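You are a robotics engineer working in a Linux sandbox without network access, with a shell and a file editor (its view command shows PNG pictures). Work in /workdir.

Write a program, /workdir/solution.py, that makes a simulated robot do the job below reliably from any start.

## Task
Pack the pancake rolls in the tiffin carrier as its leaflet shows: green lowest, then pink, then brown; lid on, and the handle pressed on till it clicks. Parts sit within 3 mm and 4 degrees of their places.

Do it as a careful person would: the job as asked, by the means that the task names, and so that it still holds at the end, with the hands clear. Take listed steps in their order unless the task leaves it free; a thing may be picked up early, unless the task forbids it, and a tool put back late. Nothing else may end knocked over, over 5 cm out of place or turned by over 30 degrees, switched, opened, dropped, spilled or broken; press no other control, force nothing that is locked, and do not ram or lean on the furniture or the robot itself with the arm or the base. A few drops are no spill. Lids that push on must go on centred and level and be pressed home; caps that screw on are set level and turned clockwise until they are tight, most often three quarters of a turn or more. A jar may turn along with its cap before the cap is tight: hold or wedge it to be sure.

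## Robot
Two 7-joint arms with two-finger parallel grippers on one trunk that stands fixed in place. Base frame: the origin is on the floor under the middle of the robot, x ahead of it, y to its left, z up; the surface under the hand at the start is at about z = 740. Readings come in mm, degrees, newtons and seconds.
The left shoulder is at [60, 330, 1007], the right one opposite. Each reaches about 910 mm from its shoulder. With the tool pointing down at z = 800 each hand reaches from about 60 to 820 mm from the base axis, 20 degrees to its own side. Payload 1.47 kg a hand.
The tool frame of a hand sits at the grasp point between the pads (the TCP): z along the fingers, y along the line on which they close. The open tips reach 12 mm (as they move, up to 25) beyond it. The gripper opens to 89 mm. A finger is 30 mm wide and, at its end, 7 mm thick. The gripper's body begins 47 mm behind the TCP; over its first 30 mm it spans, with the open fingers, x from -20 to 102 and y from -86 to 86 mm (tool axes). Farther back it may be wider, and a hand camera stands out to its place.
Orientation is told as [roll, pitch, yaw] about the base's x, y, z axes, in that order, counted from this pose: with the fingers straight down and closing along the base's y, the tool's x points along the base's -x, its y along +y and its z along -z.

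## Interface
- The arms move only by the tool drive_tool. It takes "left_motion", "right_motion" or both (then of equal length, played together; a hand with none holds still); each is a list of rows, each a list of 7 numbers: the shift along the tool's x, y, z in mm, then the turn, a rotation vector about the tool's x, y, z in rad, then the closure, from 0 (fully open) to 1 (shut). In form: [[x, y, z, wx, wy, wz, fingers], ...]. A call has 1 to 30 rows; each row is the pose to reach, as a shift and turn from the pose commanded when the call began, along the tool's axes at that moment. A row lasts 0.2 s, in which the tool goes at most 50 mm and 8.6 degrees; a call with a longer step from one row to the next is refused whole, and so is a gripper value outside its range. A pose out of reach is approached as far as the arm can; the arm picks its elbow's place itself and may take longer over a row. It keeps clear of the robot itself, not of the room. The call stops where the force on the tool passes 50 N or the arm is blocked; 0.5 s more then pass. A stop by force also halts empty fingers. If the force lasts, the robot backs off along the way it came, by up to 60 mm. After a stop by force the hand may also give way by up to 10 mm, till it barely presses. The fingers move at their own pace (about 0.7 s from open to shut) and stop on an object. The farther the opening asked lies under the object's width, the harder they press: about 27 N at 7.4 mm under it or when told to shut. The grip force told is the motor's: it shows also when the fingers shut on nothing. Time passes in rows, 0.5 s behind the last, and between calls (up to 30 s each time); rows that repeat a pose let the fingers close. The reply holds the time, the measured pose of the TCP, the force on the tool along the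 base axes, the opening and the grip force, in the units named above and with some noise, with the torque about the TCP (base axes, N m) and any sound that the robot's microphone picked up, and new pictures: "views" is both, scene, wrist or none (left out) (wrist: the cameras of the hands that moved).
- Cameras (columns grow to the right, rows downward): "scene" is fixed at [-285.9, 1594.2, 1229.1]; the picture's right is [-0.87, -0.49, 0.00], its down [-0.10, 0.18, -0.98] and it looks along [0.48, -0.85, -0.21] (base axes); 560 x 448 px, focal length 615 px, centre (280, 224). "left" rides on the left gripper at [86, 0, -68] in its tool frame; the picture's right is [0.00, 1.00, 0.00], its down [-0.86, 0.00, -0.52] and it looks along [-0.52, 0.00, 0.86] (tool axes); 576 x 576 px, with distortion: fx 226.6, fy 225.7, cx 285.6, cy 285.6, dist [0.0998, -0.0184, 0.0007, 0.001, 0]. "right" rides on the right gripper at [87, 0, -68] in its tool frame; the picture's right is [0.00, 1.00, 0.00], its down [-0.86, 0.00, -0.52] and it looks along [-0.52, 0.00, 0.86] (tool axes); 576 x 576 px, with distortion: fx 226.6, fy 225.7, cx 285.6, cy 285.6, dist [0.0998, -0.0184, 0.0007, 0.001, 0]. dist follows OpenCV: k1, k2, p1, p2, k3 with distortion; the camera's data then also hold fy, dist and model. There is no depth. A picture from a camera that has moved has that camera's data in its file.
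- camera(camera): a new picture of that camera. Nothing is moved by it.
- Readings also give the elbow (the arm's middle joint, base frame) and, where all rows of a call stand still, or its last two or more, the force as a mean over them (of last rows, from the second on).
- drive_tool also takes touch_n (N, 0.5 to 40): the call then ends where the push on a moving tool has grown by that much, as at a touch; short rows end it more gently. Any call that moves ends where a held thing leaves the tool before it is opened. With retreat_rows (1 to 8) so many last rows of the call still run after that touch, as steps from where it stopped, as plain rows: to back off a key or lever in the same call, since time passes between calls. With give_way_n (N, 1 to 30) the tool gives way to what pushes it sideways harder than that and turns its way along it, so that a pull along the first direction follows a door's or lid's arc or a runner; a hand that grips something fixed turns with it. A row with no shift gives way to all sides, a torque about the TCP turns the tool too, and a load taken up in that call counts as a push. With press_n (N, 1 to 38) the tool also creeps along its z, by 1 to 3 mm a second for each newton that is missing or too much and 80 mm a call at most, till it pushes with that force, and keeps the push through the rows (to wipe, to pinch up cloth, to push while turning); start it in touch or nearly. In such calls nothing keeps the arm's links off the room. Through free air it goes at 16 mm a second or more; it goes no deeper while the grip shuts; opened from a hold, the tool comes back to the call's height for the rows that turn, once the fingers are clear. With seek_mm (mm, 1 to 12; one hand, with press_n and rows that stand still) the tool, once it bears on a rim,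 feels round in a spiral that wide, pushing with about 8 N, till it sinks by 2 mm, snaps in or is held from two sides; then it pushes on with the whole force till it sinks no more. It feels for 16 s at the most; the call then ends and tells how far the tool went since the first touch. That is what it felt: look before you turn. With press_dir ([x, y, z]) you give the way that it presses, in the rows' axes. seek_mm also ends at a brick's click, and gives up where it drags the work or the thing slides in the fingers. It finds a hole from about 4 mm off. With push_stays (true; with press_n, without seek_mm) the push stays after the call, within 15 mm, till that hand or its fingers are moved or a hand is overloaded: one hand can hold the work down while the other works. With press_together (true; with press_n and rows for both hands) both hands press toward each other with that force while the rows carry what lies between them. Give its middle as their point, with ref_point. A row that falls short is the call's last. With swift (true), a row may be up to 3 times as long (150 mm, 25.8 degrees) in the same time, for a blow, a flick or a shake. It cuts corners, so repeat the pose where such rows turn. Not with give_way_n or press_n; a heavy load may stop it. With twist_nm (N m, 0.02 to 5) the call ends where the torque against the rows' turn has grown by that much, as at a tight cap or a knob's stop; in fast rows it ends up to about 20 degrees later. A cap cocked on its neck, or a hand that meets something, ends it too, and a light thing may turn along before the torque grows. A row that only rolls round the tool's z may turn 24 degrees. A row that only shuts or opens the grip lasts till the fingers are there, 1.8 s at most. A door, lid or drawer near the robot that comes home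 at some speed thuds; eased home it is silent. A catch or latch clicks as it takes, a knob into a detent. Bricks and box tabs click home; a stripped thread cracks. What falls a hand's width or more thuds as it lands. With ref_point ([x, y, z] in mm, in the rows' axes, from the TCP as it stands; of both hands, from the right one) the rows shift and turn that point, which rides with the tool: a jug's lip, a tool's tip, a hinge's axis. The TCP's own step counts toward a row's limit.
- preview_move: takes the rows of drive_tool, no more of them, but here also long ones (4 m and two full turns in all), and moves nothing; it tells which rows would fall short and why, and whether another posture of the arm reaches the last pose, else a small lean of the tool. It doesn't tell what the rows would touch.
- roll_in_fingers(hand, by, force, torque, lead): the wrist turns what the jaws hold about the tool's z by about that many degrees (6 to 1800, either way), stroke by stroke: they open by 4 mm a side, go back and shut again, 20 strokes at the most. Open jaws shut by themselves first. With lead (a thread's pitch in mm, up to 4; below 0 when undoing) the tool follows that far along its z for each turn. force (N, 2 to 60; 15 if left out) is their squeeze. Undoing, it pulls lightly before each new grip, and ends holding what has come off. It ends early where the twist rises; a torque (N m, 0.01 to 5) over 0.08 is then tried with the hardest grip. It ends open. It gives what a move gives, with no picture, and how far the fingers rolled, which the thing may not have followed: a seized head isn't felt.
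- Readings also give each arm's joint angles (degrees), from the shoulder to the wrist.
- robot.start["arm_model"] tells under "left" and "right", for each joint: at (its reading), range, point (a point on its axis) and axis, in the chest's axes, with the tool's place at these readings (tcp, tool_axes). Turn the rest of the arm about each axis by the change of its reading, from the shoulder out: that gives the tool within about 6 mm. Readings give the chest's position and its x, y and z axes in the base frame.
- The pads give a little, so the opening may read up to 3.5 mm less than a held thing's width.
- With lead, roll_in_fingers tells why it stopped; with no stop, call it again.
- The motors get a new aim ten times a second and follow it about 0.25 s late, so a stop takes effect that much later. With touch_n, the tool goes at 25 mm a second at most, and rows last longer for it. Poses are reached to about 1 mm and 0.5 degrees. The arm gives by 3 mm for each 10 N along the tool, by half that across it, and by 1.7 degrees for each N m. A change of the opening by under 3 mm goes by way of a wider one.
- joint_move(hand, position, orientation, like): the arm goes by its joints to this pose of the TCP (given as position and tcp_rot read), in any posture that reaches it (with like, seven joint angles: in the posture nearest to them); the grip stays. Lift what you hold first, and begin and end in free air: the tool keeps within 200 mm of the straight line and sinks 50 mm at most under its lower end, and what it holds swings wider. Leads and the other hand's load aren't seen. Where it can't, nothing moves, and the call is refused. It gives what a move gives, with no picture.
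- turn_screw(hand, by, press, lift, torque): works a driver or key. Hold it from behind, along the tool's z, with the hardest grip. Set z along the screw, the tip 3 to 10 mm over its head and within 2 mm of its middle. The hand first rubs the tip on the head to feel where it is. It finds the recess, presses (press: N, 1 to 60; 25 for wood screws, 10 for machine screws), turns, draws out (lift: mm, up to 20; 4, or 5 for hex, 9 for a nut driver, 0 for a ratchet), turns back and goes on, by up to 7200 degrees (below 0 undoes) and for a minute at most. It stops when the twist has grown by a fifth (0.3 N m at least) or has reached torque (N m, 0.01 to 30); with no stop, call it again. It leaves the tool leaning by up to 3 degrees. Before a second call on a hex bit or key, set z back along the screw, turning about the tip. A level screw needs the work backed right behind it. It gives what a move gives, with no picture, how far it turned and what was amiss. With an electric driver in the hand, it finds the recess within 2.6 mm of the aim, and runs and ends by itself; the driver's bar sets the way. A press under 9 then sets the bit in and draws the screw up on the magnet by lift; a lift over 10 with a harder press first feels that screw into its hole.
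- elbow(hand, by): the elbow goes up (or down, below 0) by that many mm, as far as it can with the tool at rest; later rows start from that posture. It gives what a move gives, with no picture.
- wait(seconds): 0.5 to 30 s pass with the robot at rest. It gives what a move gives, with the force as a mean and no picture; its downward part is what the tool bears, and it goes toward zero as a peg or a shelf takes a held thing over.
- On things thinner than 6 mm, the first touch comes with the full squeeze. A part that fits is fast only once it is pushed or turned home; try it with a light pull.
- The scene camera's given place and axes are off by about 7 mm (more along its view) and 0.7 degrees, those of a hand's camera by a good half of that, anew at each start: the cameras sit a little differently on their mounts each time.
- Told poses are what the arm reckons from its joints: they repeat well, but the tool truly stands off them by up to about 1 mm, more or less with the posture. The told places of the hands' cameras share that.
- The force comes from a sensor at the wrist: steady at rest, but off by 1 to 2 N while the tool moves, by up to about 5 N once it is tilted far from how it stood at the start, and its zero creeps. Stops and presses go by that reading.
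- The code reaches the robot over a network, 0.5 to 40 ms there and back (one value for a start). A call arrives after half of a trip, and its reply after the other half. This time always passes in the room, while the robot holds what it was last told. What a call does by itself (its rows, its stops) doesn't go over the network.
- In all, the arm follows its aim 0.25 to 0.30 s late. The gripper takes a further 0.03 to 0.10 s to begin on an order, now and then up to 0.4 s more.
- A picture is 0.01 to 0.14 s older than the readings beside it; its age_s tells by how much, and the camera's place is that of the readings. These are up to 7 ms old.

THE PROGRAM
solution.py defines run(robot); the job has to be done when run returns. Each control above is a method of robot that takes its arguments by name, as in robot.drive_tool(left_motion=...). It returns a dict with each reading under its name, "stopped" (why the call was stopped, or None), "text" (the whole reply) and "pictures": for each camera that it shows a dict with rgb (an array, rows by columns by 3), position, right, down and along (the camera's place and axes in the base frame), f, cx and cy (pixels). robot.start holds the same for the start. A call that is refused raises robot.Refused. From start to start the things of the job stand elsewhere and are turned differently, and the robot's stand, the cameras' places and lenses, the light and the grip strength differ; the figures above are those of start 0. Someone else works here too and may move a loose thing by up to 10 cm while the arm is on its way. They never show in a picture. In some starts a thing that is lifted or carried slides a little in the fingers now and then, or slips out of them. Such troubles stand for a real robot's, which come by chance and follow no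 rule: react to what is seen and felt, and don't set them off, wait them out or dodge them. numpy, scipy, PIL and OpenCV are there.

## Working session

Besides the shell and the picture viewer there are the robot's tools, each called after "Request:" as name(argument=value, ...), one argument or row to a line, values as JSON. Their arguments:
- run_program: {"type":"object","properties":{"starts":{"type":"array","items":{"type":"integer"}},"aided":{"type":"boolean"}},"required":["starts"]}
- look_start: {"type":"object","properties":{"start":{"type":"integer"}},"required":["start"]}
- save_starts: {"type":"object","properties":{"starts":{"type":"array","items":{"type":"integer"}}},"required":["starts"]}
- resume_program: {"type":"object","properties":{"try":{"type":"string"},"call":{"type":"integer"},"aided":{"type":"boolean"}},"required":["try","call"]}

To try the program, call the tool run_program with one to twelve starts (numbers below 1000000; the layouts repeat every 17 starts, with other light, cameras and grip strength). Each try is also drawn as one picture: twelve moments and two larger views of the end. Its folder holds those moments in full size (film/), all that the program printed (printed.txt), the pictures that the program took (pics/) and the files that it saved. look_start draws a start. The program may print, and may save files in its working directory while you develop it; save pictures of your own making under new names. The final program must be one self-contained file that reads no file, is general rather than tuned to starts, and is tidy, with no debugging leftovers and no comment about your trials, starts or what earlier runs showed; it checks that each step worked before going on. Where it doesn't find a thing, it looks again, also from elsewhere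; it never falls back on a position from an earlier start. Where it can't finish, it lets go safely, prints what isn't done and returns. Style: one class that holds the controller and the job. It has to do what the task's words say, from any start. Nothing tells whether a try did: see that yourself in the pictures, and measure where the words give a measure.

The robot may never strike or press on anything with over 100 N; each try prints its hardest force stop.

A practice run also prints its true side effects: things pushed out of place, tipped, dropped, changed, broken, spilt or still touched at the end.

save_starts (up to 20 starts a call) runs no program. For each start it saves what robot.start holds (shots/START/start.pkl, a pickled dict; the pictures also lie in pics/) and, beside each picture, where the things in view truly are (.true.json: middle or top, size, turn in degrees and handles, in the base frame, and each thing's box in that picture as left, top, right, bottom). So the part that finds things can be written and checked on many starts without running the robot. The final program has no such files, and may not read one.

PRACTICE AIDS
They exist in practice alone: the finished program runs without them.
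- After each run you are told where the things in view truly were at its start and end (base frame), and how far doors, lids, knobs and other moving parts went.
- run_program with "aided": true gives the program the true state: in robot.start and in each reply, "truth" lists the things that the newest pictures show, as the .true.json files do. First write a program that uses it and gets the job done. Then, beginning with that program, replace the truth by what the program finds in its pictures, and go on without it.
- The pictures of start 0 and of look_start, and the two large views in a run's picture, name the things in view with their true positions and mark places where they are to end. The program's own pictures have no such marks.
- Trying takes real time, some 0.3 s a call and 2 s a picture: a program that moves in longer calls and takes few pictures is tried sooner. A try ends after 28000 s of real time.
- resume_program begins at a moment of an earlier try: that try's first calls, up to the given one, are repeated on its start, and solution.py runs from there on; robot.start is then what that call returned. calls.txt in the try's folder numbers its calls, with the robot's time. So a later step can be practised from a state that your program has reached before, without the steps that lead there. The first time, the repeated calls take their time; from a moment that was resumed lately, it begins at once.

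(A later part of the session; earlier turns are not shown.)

```bash
cd /workdir; grep -rl "broken\|dent" runs/*/printed.txt runs/*/calls.txt 2>/dev/null | head; ls runs | tr '\n' ' '; cat gt.py; cat gf.py; cat x2.py
```

```text
002_start1 003_start0 004_start0 005_start0 006_start0 007_start0 008_start0 009_start1 009_start10 009_start11 009_start13 009_start16 009_start7 010_start0 010_start1 010_start10 011_start1 012_start0 012_start1 012_start10 013_start0 013_start1 013_start10 013_start13 013_start3 014_start0 014_start12 014_start2 014_start4 014_start5 014_start9 015_start4 016_start14 016_start15 016_start2 016_start26 016_start3 016_start5 016_start6 016_start8 017_start26 018_start26 019_start26 020_start26 021_start26 022_start26 023_start26 024_start8 025_start8 026_start8 027_start3 028_start14 029_start14 030_start14 031_start17 031_start18 031_start20 031_start21 031_start23 031_start24 031_start27 031_start28 031_start29 031_start30 031_start32 031_start33 032_start20 033_start20 034_start20 035_start20 036_start30 039_start28 040_start28 041_start28 042_start35 042_start36 042_start38 042_start39 042_start40 042_start41 042_start43 042_start44 042_start45 042_start47 042_start49 042_start50 """table of all roll grips"""
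from lab import *
import re
def nums(s): return [float(x) for x in re.findall(r'-?\d+\.?\d*',s)]
def drives(l):
    m=re.match(r' +#(\d+) t\d+ drive (\w) (\d+) (\{.*\})? *\[([^]]*)\] \[([^]]*)\] F \[([^]]*)\] w (\S+) (\S+)',l)
    if m: return SimpleNamespace(n=int(m[1]),h=m[2],rows=int(m[3]),T=pose_of(nums(m[5]),Rotation.from_euler('xyz',nums(m[6]),degrees=True).as_matrix()@FINGERS_DOWN),w=float(m[8]),f=float(m[9]),F=nums(m[7]),touch='as much as was asked' in l,left='left the tool' in l)
def table(globs):
  R=[]
  for d in sorted(sum((glob.glob(f'runs/{a}') for a in globs),[])):
    try: L=open(d+'/log.txt').read().splitlines()
    except: continue
    cur=None
    for l in L:
        if l.startswith('> pick_up'):
            s=l.split(); cur=None
            if s[2] in LAYERS:
                c=nums(l[l.index('['):]); cur=SimpleNamespace(run=d[5:],kind=s[2],hand=s[3],c=c,dr=[],fit=None,out=None,lifted=None); R.append(cur)
        if not cur: continue
        x=drives(l)
        if x and cur.fit is not None: cur.dr.append(x)
        m=re.match(r' +fit (\w+) \[[^]]*\] sup (\S+) \[([^]]*)\] (\S+)(.*err \[([^]]*)\] yaw (\S+) tilt \S+/(\d+))?',l)
        if m and m[1]==cur.kind and not cur.dr:
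            cur.fit=pose_of(nums(m[3]),yaw=float(m[4])); cur.err=np.array(nums(m[6])) if m[6] else None; cur.ttilt=int(m[8]) if m[6] else None
        if l.startswith(('> lay_roll','> put_aside')) and cur.lifted is None: cur.lifted=len(cur.dr)-1
        if l.startswith('> let_go'): cur.out='ok'; cur=None
        elif l.startswith('> search '+cur.kind): cur.out='lost' if cur.lifted is not None else 'miss'; cur=None
  return R
if __name__=='__main__':
  for r in table(sys.argv[1:]):
    if r.lifted is None: continue
    g=r.dr[r.lifted-1]; up=r.dr[r.lifted]
    true=shifted(r.fit,-r.err) if r.err is not None else r.fit
    loc=apply(inv(g.T),true[:3,3])
    rest=r.dr[r.lifted:]
    print('%-12s #%3d %s %s lean %3d tilt %3d rolltilt %s roll-in-tool %s closings %d w %.1f F %.1f | %.1f %.1f %s %s'%(r.run,g.n,r.kind[0],r.hand[0],r.c[4],r.c[5],r.ttilt,np.round(loc,1),r.lifted-1,g.w,g.f,up.w,up.f,r.out,'LEFT w%.1f'%max(x.w for x in rest if x.left) if any(x.left for x in rest) else ''))
"""Mean grip force and width for each carry of a roll; X = lost."""
import re,glob,sys,numpy as np
for d in sorted(glob.glob('runs/'+sys.argv[1])):
    o=[]; cur=None; prev=[]
    for l in open(d+'/log.txt'):
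        m=re.match(r' +#(\d+) t\d+ (?:drive|elbow) (\w).* w (\S+) (\S+)',l)
        if m:
            x=(int(m[1]),m[2],float(m[3]),float(m[4])); prev=prev[-1:]+[x]
            if cur is not None: cur.append(x)
        if l.startswith('> pick_up'): kind=l.split()[2]
        if l.startswith(('> lay_roll','> put_aside')) and cur is None and kind in('green','pink','brown'): cur=list(prev)
        if cur and (l.startswith('> let_go') or l.startswith('> search '+kind)):
            f=[c[3] for c in cur]; o.append('%s%s%.1f/%.1f'%(kind[0],cur[0][1],np.mean([c[2] for c in cur]),np.mean(f)) if 'let_go' in l else 'X#%d%s%s[%s]'%(cur[0][0],kind[0],cur[0][1],' '.join('%.1f'%x for x in f[:7]))); cur=None
    print(d[9:],*o)

def rd(p): return '%.1f/%.1f'%(p.reading('grip_width'),p.reading('grip_force'))
def mean_read(p,n=4):
    w=[];f=[]
    for _ in range(n): s=p.drive([p.tool]); w.append(p.reading('grip_width')); f.append(p.reading('grip_force'))
    return '%.1f/%.2f%s'%(np.mean(w),np.mean(f),'L' if s else '')
def extra_text(p): return [l[:200] for l in p.state['text'].splitlines() if not l.startswith(('left_','right_','left joints','right joints','chest','truth'))]
def go_to(p,roll,opening,bed=0):
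    c,hand,grip=p.best_grip(roll,p.seats(roll.kind,bed))
    p.work_with(hand); p.opening[hand]=opening
    p.travel(backed_off(roll.pose@grip,HOVER)); p.recognise(roll,[p.look()],RESTING,WIDE_SEARCH,enough=.45); p.settle(roll)
    return roll.pose@grip
def true_of(p,roll):
    p.look(); c=[t for t in p.robot.truth if _N.get(t['name'])==roll.kind]
    t=min(c,key=lambda t:norm(t['centre']-p.tool[:3,3])); return 'in-tool %s tilt %s'%(apply(inv(p.tool),t['centre']),t['tilt'])
def truth_pose(p,roll):
    c=[t for t in p.robot.truth if _N.get(t['name'])==roll.kind]
    t=min(c,key=lambda t:norm(t['centre']-roll.pose[:3,3])); y=yaw_of(roll.pose)
    return pose_of(t['centre'],yaw=y+wrap(t['yaw']-y,180)),t['tilt']
def before(p):
    rolls=p.of_kind('green')+p.of_kind('pink')+p.of_kind('brown')
    V=[(54,24.2,1),(54,24.2,0),(54,23.6,-1),(46,24.2,0)]
    for i,(roll,(pre,a,bed)) in enumerate(zip(rolls,V)):
        tool=go_to(p,roll,36,bed); p.move(backed_off(tool,35),tool,step=5,touch_n=3); o=[]
        for k in range(11):
            p.opening[p.hand]=pre; L0=p.drive([shifted(tool,1.5*UP)]*2)
            p.opening[p.hand]=a; t=p.state['time']; L=p.drive([shifted(p.tool,-1.5*UP)]); r='%s%s(%.1f)'%(rd(p),'L'*bool(L),p.state['time']-t)
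            L2=p.drive([shifted(tool,z*UP) for z in (1,3,4,3,1,0)])
            o.append('%s>%s%s'%(r,rd(p),'M'*bool(L2)))
        _log('@',pre,a,p.coordinates(tool)[4:],*o)
        p.set_opening(36); p.move(backed_off(tool,50))
    raise LookupError('x')
```

```bash
cd /workdir; export OMP_NUM_THREADS=1; python gf.py '042*'; python gf.py '031*'; python gt.py '042*' | cut -c5-130 | head -125; grep -h '^@' runs/03[2-5]_start20/log.txt | cut -c1-260
```

```text
start35 gl24.9/1.5 gr24.4/2.0 gl24.9/1.7 gl24.0/1.0 pr24.9/1.5 pr24.9/1.0 pr24.9/1.2 br24.4/1.9 br24.9/1.5 bl24.9/1.5
start36 gl24.8/1.6 gr24.8/1.2 gr23.9/2.0 pr24.5/1.6 pr24.9/0.9 pl24.8/1.7 bl24.8/1.6 br24.4/1.9 br24.8/1.4
start38 bl24.8/1.9 gl24.8/1.8 gr24.8/1.5 gl24.8/0.8 X#242pr[0.6 0.1 0.0 0.0 0.0] pr23.2/0.7 pr24.8/1.4 pr24.8/0.9 bl24.8/1.5 br24.8/1.7 X#445bl[0.1 0.5 0.6 0.5 1.3 0.1 0.1] br23.8/0.7
start39 gr24.8/1.6 gr24.8/2.0 gl24.8/1.6 pr25.2/1.2 pr25.1/1.3 pl24.8/1.4 bl24.8/1.6 br25.2/2.0 br24.8/1.6
start40 gr24.3/0.9 gr24.0/2.6 gr24.0/2.2 pl24.8/1.7 pr24.8/1.7 X#321pr[1.2 0.3 0.5 0.4 0.6 0.1 0.1] pr24.9/0.9 bl24.6/1.5 br24.8/1.8 br24.3/0.9
start41 gr25.2/1.4 gr23.9/1.0 gl24.8/1.7 pr25.2/1.8 pr24.8/1.8 pr25.2/1.2 br24.8/1.6 bl24.8/1.8 bl24.8/1.5
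start43 gr25.0/1.5 gr23.7/0.6
start44 gr24.0/2.4 gr24.3/2.0 gl24.9/1.6 pr24.9/1.7 pr24.0/2.5 pl24.9/1.6 br24.3/2.0 br24.9/1.6 br24.3/2.2
start45 bl25.2/1.8 gr24.9/0.8 gr24.9/1.7 gr25.2/1.3 pr24.9/1.6 pr25.1/0.9 pr24.9/1.9 bl24.9/1.7 br25.2/1.4 bl24.9/1.5
start47 gr25.2/1.5 gr24.8/1.8 gr25.2/1.3 pr24.8/1.6 pr24.8/1.6 pr25.1/1.3 br24.8/1.5 br24.9/1.2 br24.8/1.7
start49 bl24.3/1.6 gr24.7/1.5 gr24.5/1.3 gr24.9/1.5 pl24.4/1.3 pr24.7/1.4 pr23.6/0.8 bl24.4/1.5 X#422bl[0.9 0.1 0.2 0.1 0.1] br24.7/1.7 X#533bl[0.9 0.1 0.0 0.1 0.0] br23.8/0.7
start50 gl24.8/1.7 gl25.1/1.3 gl24.6/1.3 pr24.2/1.0 pr25.1/1.9 pr24.8/1.6
start17 X#110gl[0.5 0.1 0.0 0.1 0.0] X#131gl[1.8 0.0 0.1 0.1 0.1] gl24.5/1.5 X#179gr[1.0 0.1 0.0 0.1 0.0] X#251gl[0.7 0.1 0.0 0.1 0.1] X#277gr[0.7 0.0 0.1 0.0 0.1] gl24.5/0.9 X#388gr[1.4 0.1 0.0 0.2 0.1] gl24.9/1.0 pr24.5/1.5 pr24.8/1.6 pr24.4/1.8 br24.5/1.4 bl24.9/1.3 br24.4/1.8
start18 gl23.9/0.9 gr25.3/0.9 X#174gl[1.1 0.2 0.0 0.1 0.1] gr25.2/1.0 X#248gl[1.4 0.9 1.2 0.1 0.1 0.0 0.1] X#337gl[1.2 0.2 0.1 0.1 0.0] X#357gl[1.3 0.0 0.2 0.0 0.2] X#377gl[1.2 0.1 0.1 0.0 0.0] gr25.5/1.3 pr25.3/0.8 pr24.9/1.1 pr25.3/1.0 br25.1/1.1 br25.3/0.7 bl25.3/1.0
start20 gr25.2/0.9 gr25.6/0.7 gl25.4/1.2 pr24.9/1.2 pr25.2/1.0 pl25.4/1.0 br24.4/1.9 br24.8/1.7 br25.2/1.5
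start21
start23 gr24.5/1.8 X#142gr[0.9 0.9 0.0 0.0 0.1 0.1 0.0] gr24.8/1.7 gr25.5/0.5 pl25.5/1.2 pr25.2/1.3 pr25.5/0.9 br24.8/2.0 br24.8/1.8 bl25.4/1.0
start24 gr25.1/1.1 gr25.7/1.1 gl25.6/1.0 X#222pr[1.8 0.0 0.1 0.0 0.1] pr24.4/2.0 pr25.1/2.1 pr25.1/1.1 br24.8/1.6 bl25.7/1.3 bl24.4/1.7
start27 gr25.2/1.1 gr24.1/0.6 gl25.5/1.0 pr25.2/1.1 pr24.8/1.9 pl25.6/1.0 br25.2/1.2 X#404br[0.7 0.0 0.0 0.0 0.2] br25.2/1.1 bl24.5/0.7
start28 bl25.1/1.1 gr25.2/0.9 X#183gr[1.0 0.2 0.0 0.0 0.0] X#206gl[1.0 1.2 0.0 0.0 0.0 0.0 0.1]
start29 gr25.1/1.3 gr25.1/1.2 gr25.5/1.0 pl25.5/1.1 pr25.1/1.3 X#252pr[1.8 0.0 0.0 0.1 0.0] pr24.7/1.1 br25.5/1.2 br24.2/0.5 X#413br[1.3 1.0 1.1 0.1 0.1 0.1 0.0] br25.7/1.7
start30 gr23.1/0.9 gr23.4/1.5 X#335gr[1.0 0.5 1.2 0.8 1.3 1.1 0.1] X#372gl[0.2 0.0 0.1 0.0 0.0] gr24.1/0.8 pr25.2/1.0 pr24.6/1.0 pr24.8/1.7 X#622pr[2.1 0.0 0.1 0.1 0.1] pr25.2/0.8 pl25.3/1.3 X#726br[1.9 1.9 1.6 0.9 0.0 0.0 0.0] br25.2/2.2 br25.3/0.8 X#866br[1.1 1.0 0.1 0.1 0.0 0.1 0.1] X#920br[0.7 0.1 0.1 0.1 0.1] br24.1/1.0
start32 bl25.2/1.2 gr25.2/1.4 gr24.9/1.8 gr25.2/1.3 pl24.9/1.9 pr24.9/0.8 pr25.2/1.1 bl24.4/1.9 bl24.9/1.5 br24.4/2.0
start33 gl25.3/1.1 gl24.3/1.8 gl24.3/0.8 pl25.3/0.9 pr25.6/1.2 pr24.9/0.8 bl25.3/0.9 br25.3/1.6 br24.9/0.7
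start35  # 80 g l lean  15 tilt  12 rolltilt 0 roll-in-tool [-1.2  0.5 22.6] closings 1 w 24.9 F 1.2 | 24.9 1.9 ok 
start35  #135 g r lean  15 tilt  25 rolltilt 0 roll-in-tool [-7.8  2.2 21.2] closings 1 w 24.4 F 1.9 | 24.4 2.0 ok 
start35  #162 g l lean -15 tilt  25 rolltilt 0 roll-in-tool [-6.6  0.7 22.1] closings 1 w 24.9 F 1.3 | 24.9 1.9 ok 
start35  #189 g l lean   0 tilt  10 rolltilt 0 roll-in-tool [ 0.7 -0.9 22.1] closings 7 w 24.1 F 1.3 | 24.1 0.8 ok 
start35  #241 p r lean -15 tilt  25 rolltilt 0 roll-in-tool [-6.9 -0.5 21.5] closings 1 w 24.9 F 1.5 | 24.9 1.7 ok 
start35  #262 p r lean  15 tilt  25 rolltilt 0 roll-in-tool [-9.2 -0.8 20.9] closings 2 w 24.9 F 1.8 | 24.9 0.8 ok 
start35  #289 p r lean   0 tilt  19 rolltilt 0 roll-in-tool [-3.9 -1.5 21. ] closings 5 w 24.9 F 1.5 | 24.9 0.9 ok 
start35  #350 b r lean  15 tilt  25 rolltilt 0 roll-in-tool [-5.9 -0.5 22.3] closings 1 w 24.4 F 2.4 | 24.4 1.4 ok 
start35  #376 b r lean -15 tilt  19 rolltilt 0 roll-in-tool [-4.9 -1.9 21.2] closings 1 w 24.9 F 1.3 | 24.9 1.3 ok 
start35  #449 b l lean   0 tilt  10 rolltilt 0 roll-in-tool [ 1.4  0.3 22.2] closings 1 w 24.9 F 1.1 | 24.9 1.5 ok 
start36  #408 g l lean  15 tilt  25 rolltilt 0 roll-in-tool [-7.6  0.8 22.3] closings 1 w 24.8 F 2.0 | 24.8 1.6 ok 
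start36  #437 g r lean -15 tilt  25 rolltilt 0 roll-in-tool [-6.6 -1.5 22.1] closings 1 w 24.8 F 1.3 | 24.8 1.4 ok 
start36  #462 g r lean   7 tilt  10 rolltilt 0 roll-in-tool [ 0.  -0.7 22.6] closings 1 w 23.9 F 1.8 | 23.9 2.4 ok 
start36  #560 p r lean -15 tilt  25 rolltilt 0 roll-in-tool [-7.  -1.7 22. ] closings 1 w 24.8 F 2.2 | 24.8 2.0 ok 
start36  #585 p r lean  15 tilt  25 rolltilt 0 roll-in-tool [-5.2  1.3 22.6] closings 2 w 25.2 F 1.3 | 24.8 0.9 ok 
start36  #609 p l lean   0 tilt  10 rolltilt 0 roll-in-tool [ 2.3  1.2 23.5] closings 1 w 24.8 F 1.6 | 24.8 1.2 ok 
start36  #661 b l lean  15 tilt  10 rolltilt 0 roll-in-tool [ 2.3  0.4 22.6] closings 1 w 24.8 F 1.8 | 24.8 1.6 ok 
start36  #682 b r lean -15 tilt -10 rolltilt 0 roll-in-tool [-0.6 -0.4 22. ] closings 1 w 24.4 F 2.0 | 24.4 1.4 ok 
start36  #730 b r lean   0 tilt  10 rolltilt 0 roll-in-tool [-0.4  0.2 22.6] closings 1 w 24.8 F 1.6 | 24.8 0.7 ok 
start38  # 81 b l lean -15 tilt  12 rolltilt 0 roll-in-tool [-0.5 -0.1 22.4] closings 1 w 24.8 F 1.7 | 24.8 2.0 ok 
start38  #125 g l lean  15 tilt  25 rolltilt 0 roll-in-tool [-5.4 -0.6 21.5] closings 1 w 24.8 F 1.7 | 24.8 1.8 ok 
start38  #149 g r lean -15 tilt  25 rolltilt 0 roll-in-tool [-5.7  0.6 21.7] closings 1 w 24.8 F 1.3 | 24.8 1.2 ok 
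start38  #176 g l lean   0 tilt  10 rolltilt 0 roll-in-tool [-1.5  0.7 22.4] closings 2 w 24.8 F 1.1 | 24.8 0.7 ok 
start38  #242 p r lean -15 tilt  25 rolltilt 0 roll-in-tool [-4.8 -0.7 22.6] closings 10 w 23.9 F 0.6 | 23.6 0.1 lost 
start38  #276 p r lean -15 tilt  25 rolltilt 1 roll-in-tool [-4.7  1.  21.9] closings 14 w 23.6 F 1.0 | 23.2 0.6 ok 
start38  #304 p r lean  15 tilt  25 rolltilt 0 roll-in-tool [-5.3 -0.5 21.8] closings 1 w 24.8 F 1.0 | 24.8 1.5 ok 
start38  #332 p r lean   0 tilt  19 rolltilt 0 roll-in-tool [-2.  -1.6 20.5] closings 5 w 24.8 F 0.8 | 24.8 0.5 ok 
start38  #387 b l lean  18 tilt   0 rolltilt 0 roll-in-tool [ 1.4 -0.1 22.4] closings 1 w 24.8 F 1.1 | 24.8 1.4 ok 
start38  #413 b r lean -18 tilt  10 rolltilt 0 roll-in-tool [ 1.8  0.1 22.6] closings 2 w 24.8 F 1.9 | 24.8 1.8 ok 
start38  #445 b l lean   0 tilt  10 rolltilt 0 roll-in-tool [ 0.3 -1.2 20.8] closings 5 w 23.9 F 0.1 | 23.9 0.5 lost 
start38  #511 b r lean   0 tilt  19 rolltilt 0 roll-in-tool [-1.9 -2.4 21.7] closings 9 w 23.6 F 0.6 | 23.9 0.7 ok 
start39  #109 g r lean  15 tilt  25 rolltilt 0 roll-in-tool [-5.2 -2.3 21.4] closings 1 w 24.8 F 1.3 | 24.8 1.9 ok 
start39  #132 g r lean -15 tilt  31 rolltilt 0 roll-in-tool [-6.7 -0.1 22.4] closings 1 w 24.5 F 1.9 | 24.8 2.3 ok 
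start39  #171 g l lean   0 tilt  10 rolltilt 0 roll-in-tool [-0.2  0.5 22.6] closings 1 w 24.8 F 1.8 | 24.8 1.4 ok 
start39  #220 p r lean -15 tilt  25 rolltilt 0 roll-in-tool [-6.  -2.  22.6] closings 1 w 25.2 F 1.1 | 25.2 1.6 ok 
start39  #241 p r lean  15 tilt  25 rolltilt 0 roll-in-tool [-7.4 -0.1 21.2] closings 1 w 24.8 F 1.2 | 25.2 1.7 ok 
start39  #267 p l lean   0 tilt  10 rolltilt 0 roll-in-tool [-0.2  0.5 22.6] closings 1 w 24.8 F 1.0 | 24.8 1.3 ok 
start39  #330 b l lean  15 tilt   0 rolltilt 0 roll-in-tool [ 1.2 -1.4 21.6] closings 1 w 24.8 F 1.5 | 24.8 1.6 ok 
start39  #359 b r lean -18 tilt  25 rolltilt 0 roll-in-tool [-6.  -2.7 24. ] closings 1 w 25.2 F 1.4 | 25.2 1.7 ok 
start39  #378 b r lean   0 tilt  19 rolltilt 0 roll-in-tool [-1.8 -1.  21.8] closings 1 w 24.8 F 1.2 | 24.8 1.9 ok 
start40  #119 g r lean -15 tilt  25 rolltilt 0 roll-in-tool [-5.2 -0.1 22.3] closings 2 w 24.3 F 1.3 | 24.3 1.2 ok 
start40  #148 g r lean  15 tilt  25 rolltilt 0 roll-in-tool [-7.   0.5 21.1] closings 1 w 24.0 F 2.4 | 24.0 3.1 ok 
start40  #179 g r lean   0 tilt  10 rolltilt 0 roll-in-tool [-1.1 -1.3 23.1] closings 1 w 24.0 F 1.8 | 24.0 2.2 ok 
start40  #236 p l lean  15 tilt  25 rolltilt 0 roll-in-tool [-5.1 -0.9 22.1] closings 1 w 24.8 F 1.2 | 24.8 2.0 ok 
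start40  #288 p r lean  15 tilt  25 rolltilt 0 roll-in-tool [-7.5  0.7 22.3] closings 1 w 24.8 F 1.7 | 24.8 1.7 ok 
start40  #321 p r lean   0 tilt  10 rolltilt 0 roll-in-tool [ 0.  -0.2 20.9] closings 2 w 24.8 F 1.2 | 24.8 0.3 lost 
start40  #360 p r lean   0 tilt  10 rolltilt 180 roll-in-tool [-0.5 -1.1 21.6] closings 3 w 25.3 F 1.4 | 24.8 0.5 ok 
start40  #414 b l lean  15 tilt  10 rolltilt 0 roll-in-tool [ 0.6 -1.3 22.3] closings 1 w 24.8 F 1.6 | 24.8 1.3 ok LEFT w24.8
start40  #445 b r lean  15 tilt  19 rolltilt 0 roll-in-tool [-5.5 -0.4 21.3] closings 1 w 24.8 F 2.2 | 24.8 2.7 ok 
start40  #469 b r lean   0 tilt  10 rolltilt 0 roll-in-tool [ 0.3 -1.2 22.3] closings 2 w 24.3 F 1.2 | 24.3 0.6 ok 
start41  #113 g r lean -15 tilt  25 rolltilt 0 roll-in-tool [-7.  -1.2 22.9] closings 3 w 25.2 F 1.7 | 25.2 1.4 ok 
start41  #141 g r lean  15 tilt  25 rolltilt 0 roll-in-tool [-6.4 -1.  21.8] closings 7 w 23.9 F 1.6 | 23.9 0.8 ok 
start41  #165 g l lean   0 tilt  10 rolltilt 0 roll-in-tool [ 1.  -0.7 22.4] closings 1 w 24.8 F 2.1 | 24.8 2.1 ok 
start41  #217 p r lean -18 tilt  25 rolltilt 0 roll-in-tool [-6.2 -0.4 23.7] closings 2 w 25.2 F 2.2 | 25.2 2.2 ok 
start41  #239 p r lean  15 tilt  25 rolltilt 0 roll-in-tool [-5.9 -0.1 22.2] closings 1 w 24.8 F 1.5 | 24.8 1.7 ok 
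start41  #257 p r lean   0 tilt  19 rolltilt 0 roll-in-tool [-3.5 -0.4 21.1] closings 1 w 25.2 F 1.5 | 25.2 1.4 ok 
start41  #314 b r lean  15 tilt  25 rolltilt 0 roll-in-tool [-5.7 -0.5 22.2] closings 1 w 24.8 F 1.8 | 24.8 1.4 ok 
start41  #335 b l lean -18 tilt  10 rolltilt 0 roll-in-tool [ 0.5 -1.1 22.7] closings 1 w 24.8 F 1.8 | 24.8 2.0 ok 
start41  #357 b l lean   0 tilt  10 rolltilt 0 roll-in-tool [-0.8  0.5 22.4] closings 2 w 24.8 F 1.7 | 24.8 1.7 ok 
start43  #108 g r lean -15 tilt  25 rolltilt 0 roll-in-tool [-6.2  1.2 21.5] closings 2 w 25.0 F 1.5 | 25.0 1.8 ok 
start43  #141 g r lean  15 tilt  25 rolltilt 0 roll-in-tool [-6.1 -0.3 22.3] closings 8 w 23.7 F 1.0 | 23.7 0.1 ok 
start44  #108 g r lean -15 tilt  25 rolltilt 0 roll-in-tool [-6.6  1.  21.1] closings 1 w 24.0 F 2.4 | 24.0 2.1 ok 
start44  #128 g r lean  15 tilt  31 rolltilt 0 roll-in-tool [-6.5  0.6 22.9] closings 1 w 24.3 F 1.9 | 24.3 2.2 ok 
start44  #151 g l lean   0 tilt  10 rolltilt 0 roll-in-tool [ 1.1  0.6 23.1] closings 1 w 24.9 F 1.7 | 24.9 1.4 ok 
start44  #201 p r lean -15 tilt  25 rolltilt 0 roll-in-tool [-7.  -0.5 21.6] closings 1 w 24.9 F 1.7 | 24.9 1.8 ok 
start44  #223 p r lean  15 tilt  31 rolltilt 0 roll-in-tool [-6.9  0.1 22.7] closings 1 w 24.0 F 2.7 | 24.0 2.0 ok 
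start44  #248 p l lean   0 tilt  10 rolltilt 0 roll-in-tool [ 0.8 -1.3 23.1] closings 1 w 24.9 F 1.2 | 24.9 1.6 ok 
start44  #298 b r lean  15 tilt  25 rolltilt 0 roll-in-tool [-6.1  1.1 22.4] closings 1 w 24.3 F 1.8 | 24.3 2.4 ok 
start44  #327 b r lean -15 tilt  25 rolltilt 0 roll-in-tool [-6.3  1.2 22.1] closings 1 w 24.9 F 1.7 | 24.9 1.9 ok 
start44  #346 b r lean   0 tilt  25 rolltilt 0 roll-in-tool [-6.   0.2 20.3] closings 1 w 24.3 F 2.4 | 24.3 2.6 ok 
start45  # 80 b l lean  20 tilt  12 rolltilt 0 roll-in-tool [-2.8 -1.7 22.4] closings 1 w 25.2 F 1.9 | 25.2 1.6 ok 
start45  #157 g r lean -15 tilt  25 rolltilt 0 roll-in-tool [-5.1 -0.7 22.4] closings 5 w 24.9 F 0.6 | 24.9 0.7 ok 
start45  #184 g r lean  15 tilt  25 rolltilt 0 roll-in-tool [-8.6 -0.  20.9] closings 1 w 24.9 F 1.4 | 24.9 1.9 ok 
start45  #238 g r lean   0 tilt  10 rolltilt 0 roll-in-tool [ 0.3  0.3 21.9] closings 2 w 25.2 F 1.6 | 25.2 1.2 ok 
start45  #297 p r lean -15 tilt  25 rolltilt 0 roll-in-tool [-6.5  1.5 21.3] closings 1 w 24.9 F 1.8 | 24.9 1.9 ok 
start45  #323 p r lean  15 tilt  25 rolltilt 0 roll-in-tool [-5.5  0.6 22.4] closings 5 w 25.2 F 0.9 | 25.2 0.7 ok 
start45  #388 p r lean   0 tilt  10 rolltilt 0 roll-in-tool [-0.8  1.3 22.5] closings 1 w 24.9 F 2.0 | 24.9 2.1 ok 
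start45  #436 b l lean  15 tilt  19 rolltilt 0 roll-in-tool [-4.7 -1.3 21.1] closings 1 w 24.9 F 1.6 | 24.9 1.9 ok 
start45  #465 b r lean -18 tilt   0 rolltilt 0 roll-in-tool [-0.8 -0.4 23. ] closings 2 w 25.2 F 1.2 | 25.2 1.5 ok 
start45  #488 b l lean   0 tilt   0 rolltilt 0 roll-in-tool [ 1.3 -0.9 21.8] closings 1 w 24.9 F 1.6 | 24.9 1.5 ok 
start47  #113 g r lean -15 tilt  25 rolltilt 0 roll-in-tool [-8.1  0.8 20.8] closings 1 w 25.2 F 1.5 | 25.2 1.5 ok 
start47  #135 g r lean  15 tilt  25 rolltilt 0 roll-in-tool [-8.5 -0.2 20.8] closings 2 w 24.8 F 1.6 | 24.8 1.8 ok 
start47  #157 g r lean   0 tilt  10 rolltilt 0 roll-in-tool [-0.9 -0.1 22.4] closings 4 w 25.2 F 1.4 | 25.2 1.7 ok 
start47  #217 p r lean -15 tilt  19 rolltilt 0 roll-in-tool [-7.3 -2.8 22.4] closings 1 w 24.8 F 1.3 | 24.8 1.5 ok 
start47  #247 p r lean  15 tilt  25 rolltilt 0 roll-in-tool [-4.9 -1.4 22. ] closings 2 w 24.8 F 1.2 | 24.8 1.2 ok 
start47  #279 p r lean   0 tilt  10 rolltilt 0 roll-in-tool [-1.5 -2.8 22.4] closings 1 w 25.2 F 1.0 | 25.2 1.6 ok 
start47  #439 b r lean -15 tilt  19 rolltilt 0 roll-in-tool [-5.9 -0.7 20.9] closings 1 w 24.8 F 1.8 | 24.8 1.3 ok 
start47  #471 b r lean  15 tilt  10 rolltilt 0 roll-in-tool [ 1.8 -0.5 22.6] closings 1 w 25.2 F 1.5 | 25.2 1.0 ok LEFT w24.8
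start47  #524 b r lean   0 tilt  10 rolltilt 0 roll-in-tool [ 0.5 -2.3 22.1] closings 1 w 24.8 F 1.2 | 24.8 2.0 ok 
start49  # 85 b l lean -10 tilt  12 rolltilt 0 roll-in-tool [-0.2  0.  21.9] closings 1 w 24.3 F 1.3 | 24.3 1.8 ok 
start49  #138 g r lean -15 tilt  25 rolltilt 0 roll-in-tool [-5.7  1.1 22.1] closings 1 w 24.7 F 1.5 | 24.7 1.3 ok 
start49  #161 g r lean  15 tilt  25 rolltilt 0 roll-in-tool [-4.7  0.2 22.1] closings 1 w 24.7 F 1.7 | 24.7 1.6 ok 
start49  #184 g r lean   0 tilt  10 rolltilt 0 roll-in-tool [ 0.3  1.7 22. ] closings 1 w 24.7 F 1.5 | 24.7 1.3 ok 
start49  #250 p l lean -15 tilt  25 rolltilt 0 roll-in-tool [-6.8  0.4 22.5] closings 1 w 24.7 F 1.5 | 24.3 1.2 ok LEFT w24.3
start49  #275 p r lean  15 tilt  25 rolltilt 0 roll-in-tool [-7.7  1.4 21.2] closings 1 w 24.7 F 1.6 | 24.7 1.6 ok 
start49  #332 p r lean   0 tilt   0 rolltilt 0 roll-in-tool [-0.3  0.5 21.7] closings 10 w 23.6 F 0.2 | 23.6 1.0 ok 
start49  #394 b l lean -15 tilt  19 rolltilt 0 roll-in-tool [-4.6  0.1 22. ] closings 1 w 24.7 F 1.7 | 24.3 1.2 ok 
start49  #422 b l lean  15 tilt  19 rolltilt 0 roll-in-tool [-4.   0.6 22.3] closings 11 w 24.3 F 0.9 | 23.9 0.1 lost 
start49  #490 b r lean  15 tilt  19 rolltilt 0 roll-in-tool [-2.6  0.2 21.9] closings 1 w 24.7 F 1.3 | 24.7 2.2 ok LEFT w24.7
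start49  #533 b l lean   0 tilt  18 rolltilt 1 roll-in-tool [-1.   0.4 17.8] closings 4 w 24.7 F 0.9 | 24.3 0.1 lost 
start49  #565 b r lean  -7 tilt  25 rolltilt 1 roll-in-tool [-3.2  1.3 20.9] closings 9 w 23.9 F 0.7 | 23.9 1.0 ok 
start50  #104 g l lean   7 tilt  37 rolltilt 0 roll-in-tool [-6.2 -0.6 19.9] closings 1 w 24.8 F 1.7 | 24.8 1.6 ok 
start50  #143 g l lean -15 tilt  25 rolltilt 0 roll-in-tool [-7.2 -1.7 22.1] closings 1 w 25.1 F 2.0 | 25.1 1.1 ok 
start50  #197 g l lean  -7 tilt  19 rolltilt 0 roll-in-tool [-4.3 -0.6 21.6] closings 1 w 24.8 F 1.9 | 24.8 1.3 ok 
start50  #363 p r lean  -7 tilt  37 rolltilt 0 roll-in-tool [-6.8 -0.6 19.6] closings 10 w 24.0 F 0.4 | 24.0 0.7 ok 
start50  #387 p r lean  18 tilt  25 rolltilt 0 roll-in-tool [-7.2 -0.  23.1] closings 1 w 25.1 F 1.8 | 25.1 2.2 ok 
start50  #426 p r lean  15 tilt  25 rolltilt 0 roll-in-tool [-5.8  0.7 22.4] closings 2 w 24.8 F 1.9 | 24.8 2.1 ok 
@ WEDGE 24.2 4 [ 57.3 -15.   25. ]
@ 0 t0 0 D10.1 24.4/1.0 L Fz [0.5 2.6 0.1 2.6 1.9 1.4] 24.8/1.23 in-tool [-6.  -0.2 21.6] tilt 3
@ 1.5 t0 0 D10.1 24.8/1.1  Fz [ 1.6  1.6 -0.1 -0.6  1.7  1.4] 24.8/1.43 in-tool [-4.4  0.5 20.7] tilt 4
@ -1.5 t0 0 D10.1 24.8/0.1  Fz [1.8 2.  1.8 1.5 0.3 0.9] 24.0/0.03 in-tool [-12.2   2.6  35.9] tilt 1
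@ 2.5 t0 1 D10.1 24.4/0.1  Fz [-0.3  0.6 -0.1  0.1  0.5 -0.2] 24.4/0.03 in-tool [-11.4   2.9  35.2] tilt 1
@ -2.5 t0 1 D10.1 24.4/0.0  Fz [ 0.1 -0.1 -0.2 -0.3  0.   0.3] 24.4/0.10 in-tool [-12.8   3.2  34.3] tilt 1
@ 0 t0 1 D10.1 24.4/0.0  Fz [0.1 0.2 0.7 0.1 0.4 0.2] 24.4/0.03 in-tool [-11.5   3.4  34.9] tilt 1
@ WEDGE 24.2 5.5 [-145.2   15.    25. ]
@ 0 t0 0 D11.6 24.0/0.6  Fz [1.6 2.6 2.2 2.2 1.9 1.7] 24.4/1.47 in-tool [-5.1 -0.2 22.5] tilt 4
@ 1.5 t0 0 D11.6 24.8/1.4  Fz [-0.2  1.8  1.2  1.2  1.2  0.6] 24.8/1.33 in-tool [-6.8 -0.7 22.1] tilt 3
@ -1.5 t0 0 D11.6 24.0/0.1  Fz [0.7 2.9 1.6 2.  1.8 1.4] 24.4/1.60 in-tool [-5.9 -0.4 20.8] tilt 3
@ 2.5 t0 0 D11.6 24.4/0.1  Fz [-0.1  1.7  1.6  1.5  1.7  1.3] 25.2/0.97 in-tool [-6.  -0.7 21.6] tilt 2
@ -2.5 t0 0 D11.6 24.0/0.8  Fz [0.7 2.8 2.4 2.1 1.9 2.7] 24.4/1.80 in-tool [-6.  -0.8 20. ] tilt 4
@ 0 t0 0 D11.6 24.4/0.4  Fz [0.6 2.5 0.  1.8 1.9 1.5] 24.4/1.17 in-tool [-6.7 -0.6 21.3] tilt 4
@ WEDGE 24.2 7 [128.5 -15.   25. ]
@ 0 t0 0 D13.1 24.4/0.0  Fz [ 0.1  1.6 -0.1  1.4  1.7  0.2] 24.8/1.37 in-tool [-4.9  0.2 20.7] tilt 4
@ 1.5 t0 0 D13.1 24.4/0.7  Fz [0.2 2.3 1.  2.3 2.2 2.6] 24.4/1.70 in-tool [-5.8  0.6 21. ] tilt 4
@ -1.5 t0 0 D13.1 24.4/0.0  Fz [-0.7  1.5  1.   0.9  1.2  0.6] 24.8/1.20 in-tool [-6.6  0.1 21.6] tilt 2
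@ 2.5 t0 0 D13.1 24.0/0.4  Fz [0.1 2.2 1.9 1.8 0.4 1.8] 24.4/1.53 in-tool [-5.2  0.4 20.7] tilt 3
@ -2.5 t0 0 D13.1 24.4/0.0  Fz [0.  1.8 5.1] 24.4/0.07 in-tool [-14.9   3.2  42.3] tilt 0
@ 0 t0 0 D13.1 24.0/0.1  Fz [0.3 2.5 2.2 1.7 1.5 1.5] 24.8/1.63 in-tool [-5.6  0.1 21.8] tilt 3
@ WEDGE 23.7 4 [-20.1  15.   25. ]
@ 0 t0 0 D10.1 24.0/1.7 L Fz [0.5 2.7 0.7 0.1 2.2 1.9] 24.0/1.63 in-tool [-5.1 -0.2 21.2] tilt 4
@ 1.5 t0 0 D10.1 23.6/3.2  Fz [1.  2.7 3.  3.3 3.1 2.8] 23.6/2.50 in-tool [-6.   0.4 21.1] tilt 3
@ -1.5 t0 0 D10.1 24.0/2.5 L Fz [2.3 2.4 2.2 2.2 2.2 1.2] 24.0/1.87 in-tool [-6.   0.1 20.4] tilt 4
@ 2.5 t0 0 D10.1 24.4/0.6  Fz [1.6 2.8 1.6 2.4 1.6 2.1] 24.0/1.70 in-tool [-6.9 -0.  22.8] tilt 2
@ -2.5 t0 0 D10.1 24.0/1.0 L Fz [-0.3  0.5  0.5  0.3  1.   0.8] 24.0/0.67 in-tool [-4.9 -0.1 21.9] tilt 4
@ 0 t0 1 D10.1 24.0/1.5  Fz [0.4 1.2 0.7 0.9 1.  0.7] 24.4/0.97 in-tool [-6.3  0.7 23.7] tilt 4
@ WEDGE 23.7 5.5 [59.3 15.  25. ]
@ 0 t0 0 D11.6 23.6/1.2  Fz [0.4 2.7 5.7] 23.2/0.03 in-tool [-15.   -2.2  40.4] tilt 0
@ 1.5 t0 0 D11.6 24.0/0.3  Fz [ 0.4  1.9 -0.4  1.4  1.4  2. ] 24.4/1.57 in-tool [-6.4 -0.7 22.5] tilt 3
@ -1.5 t0 0 D11.6 23.6/0.8  Fz [0.4 3.8 6.3] 23.2/0.10 in-tool [-14.2  -1.9  39.8] tilt 0
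@ 2.5 t0 0 D11.6 24.0/0.0 L Fz [ 0.7  2.5 -0.2  1.9  0.9  2.1] 24.4/1.63 in-tool [-5.8 -0.2 23.4] tilt 2
@ -2.5 t0 0 D11.6 24.0/0.3 L Fz [1.4 4.1 0.8 2.2 1.8 2.6] 24.0/1.90 in-tool [-6.3 -0.5 22.4] tilt 3
@ 0 t0 0 D11.6 24.0/0.5 L Fz [-0.5  2.1  0.4 -0.3  0.9  0.6] 24.0/0.60 in-tool [-6.2 -0.9 22.8] tilt 4
@ WEDGE 23.7 7 [ 24.3 -15.   25. ]
@ 0 t0 0 D13.1 24.0/0.0 L Fz [0.6 2.  3.  0.3 0.7 0.6] 24.0/0.07 in-tool [-12.2   3.3  34.9] tilt 0
@ 1.5 t0 0 D13.1 23.2/0.0  Fz [0.7 2.6 0.9 1.  1.2 0.6] 23.2/0.03 in-tool [-13.    3.   34.3] tilt 0
@ -1.5 t0 0 D13.1 23.6/0.1  Fz [0.  0.1 0.1 0.9 1.2 0.7] 23.6/0.07 in-tool [-12.6   2.7  35. ] tilt 0
@ 2.5 t0 0 D13.1 24.0/0.1  Fz [0.4 0.7 0.9 0.8 0.7 0.6] 23.6/0.07 in-tool [-12.    2.9  34.6] tilt 0
@ -2.5 t0 0 D13.1 24.0/0.1  Fz [0.  0.4 0.2 0.3 0.2 0.9] 24.0/0.00 in-tool [-11.4   3.5  36.1] tilt 0
@ 0 t0 0 D13.1 23.2/0.1  Fz [0.1 1.8 0.7 0.6 1.1 1. ] 23.2/0.07 in-tool [-12.2   2.2  34.8] tilt 0
@ WEDGE 23.7 5.5 [81.2  0.  10. ]
@ 0 t0 0 D10.8 23.6/0.5  Fz [0.2 2.1 2.7 3.4 4.  3.6] 24.4/1.87 in-tool [ 0.7  0.1 22.3] tilt 2
@ 1.5 t0 0 D10.8 23.6/0.6  Fz [1.1 1.7 3.3 3.9 4.  4.2] 24.0/1.90 in-tool [ 0.7  0.4 22.3] tilt 1
@ -1.5 t0 0 D10.8 24.4/0.2  Fz [ 0.1  0.9 -0.3  1.9  4.4  4.5] 23.6/2.83 in-tool [ 2.   0.1 22.6] tilt 2
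@ 2.5 t0 0 D10.8 23.6/1.0  Fz [-0.2  1.6  2.8  4.   3.6  3.7] 24.4/2.37 in-tool [ 0.1  0.2 22.9] tilt 2
@ -2.5 t0 0 D10.8 24.4/0.7  Fz [0.3 0.8 0.7 2.5 3.4 3.7] 24.4/1.63 in-tool [ 0.5  0.4 20.9] tilt 3
@ 0 t0 0 D10.8 23.6/0.2  Fz [0.2 2.5 2.5 3.6 4.4 4.4] 24.4/2.20 in-tool [ 0.   0.2 21.3] tilt 2
@ WEDGE 24.2 4 [-1.5 18.  19. ]
@ 0 t0 0 D9.1 24.8/0.5 L Fz [-0.2 -0.3  3.2  6.3] 24.0/0.10 in-tool [-13.   -3.6  37. ] tilt 0
@ 1.5 t0 0 D9.1 24.4/1.0  Fz [0.2 2.1 4.3 6. ] 24.0/0.07 in-tool [-11.8  -3.   38. ] tilt 0
@ -1.5 t0 0 D9.1 24.8/0.1 L Fz [ 2.6  3.3  4.   0.5 -0.5  0.8] 24.4/0.07 in-tool [-9.1 -2.4 36.7] tilt 1
@ 2.5 t0 1 D9.1 24.0/0.1  Fz [0.2 0.7 0.6 0.4 0.6 0.8] 24.0/0.77 in-tool [-9.  -0.6 30. ] tilt 15
@ -2.5 t0 1 D9.1 24.4/0.1  Fz [0.2 0.2 0.5 0.5 0.7 0.7] 24.4/0.80 in-tool [-9.2 -1.1 30.2] tilt 10
@ 0 t0 1 D9.1 24.4/0.2  Fz [0.2 0.7 0.8 0.4 0.8 0.1] 24.4/0.07 in-tool [-11.5  -2.3  36. ] tilt 1
@ WEDGE 23.2 5.5 [-87.1  15.   25. ]
@ 0 t0 0 D11.6 24.0/1.4  Fz [0.3 2.5 5.8] 23.2/0.10 in-tool [-16.9   0.5  43.6] tilt 0
@ 1.5 t0 1 D11.6 23.6/0.7  Fz [0.5 2.3 4.8 2.5 0.7 1.9] 24.0/1.77 in-tool [-5.1  0.1 20.4] tilt 39
@ -1.5 t0 37 D11.6 22.8/0.1  Fz [0.2 2.2 4.1 7. ] 22.8/0.10 in-tool [-14.9   4.1  40.4] tilt 80
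@ 2.5 t0 99 D11.6 23.2/0.2  Fz [0.  0.  0.4 2.2 0.  0.8] 23.2/0.07 in-tool [-12.6  -3.8  35.6] tilt 80
@ -2.5 t0 80 D11.6 23.2/0.4  Fz [ 0.   0.4  1.2  4.1 -0.2  0. ] 23.2/0.07 in-tool [-11.   -2.   35.1] tilt 80
@ 0 t0 80 D11.6 23.6/0.1  Fz [ 0.1 -0.4  0.   0.1 -0.2 -0.1] 23.6/0.03 in-tool [-13.   -3.1  34.9] tilt 80
@ [28.2] 24.2 [-15.  25.] 26.5 26.3 26.5 26.4 26.8 26.0 26.4 26.5 26.7 27.0 26.6 26.8 26.5 26.8 26.8 26.0 26.8 26.5 26.7 26.6
@ [28.2] 24.2 [ 0. 19.] 26.3 24.7L 24.7 24.5 24.9 25.0 24.8 24.8 25.4 25.1 24.7 24.5 25.0 24.9 24.9 25.2 25.3 25.2 24.7 24.7
@ [27.4] 24.2 [-15.  25.] 26.1 26.5 25.9 26.8 26.5 26.7 26.7 26.3 26.9L 25.7L 24.5L 24.7 25.3 25.1 24.7 24.4 25.3 24.6 24.9 25.0
@ [29.4] 24.2 [15. 25.] 25.8M 26.4 26.5 26.6 26.7 26.7 26.4 26.9 26.8 25.9L 26.2M 25.7 25.8 25.9 26.3 25.9 25.7 25.8 26.4 25.6
@ [36] 24.2 [15. 25.] 26.7 26.7 26.7 26.8 26.9 26.1 26.4 26.0 26.6M 27.4M 26.3 26.7 27.1 26.8 26.4 27.0 27.1 26.3 26.1L 25.8L
@ [28.2] 25 [-15.  25.] 26.9 26.5 26.5 26.6M 25.4L 26.2 26.3 25.2 26.3 25.9 26.1 26.3 26.3 25.1 25.8 26.0 25.2 26.2 26.2 25.6
@ [28.2] 23.5 [ 0. 10.] 24.7L 24.8 24.4 24.2 24.7 24.9 25.3 25.1 25.1 24.6 25.0 25.2 24.0 24.9 24.4 24.9 24.4 25.5 24.8 24.7
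@ [30, 26.4] 23.3 [ 0. 10.] 27.5 27.1 27.1 26.5 23.9L 23.9 23.7 23.6 23.9 23.7 24.1 24.5 24.5 23.7 23.8 23.7 23.8 23.9 24.3 24.4
@ [28.2] 24.2 [15. 25.] 26.5 26.3 26.6 26.5 26.7 26.0 27.0 26.5 26.6 26.4 27.0 26.4 26.0 26.1 26.0 26.6 26.4 26.5 26.6 26.7
```

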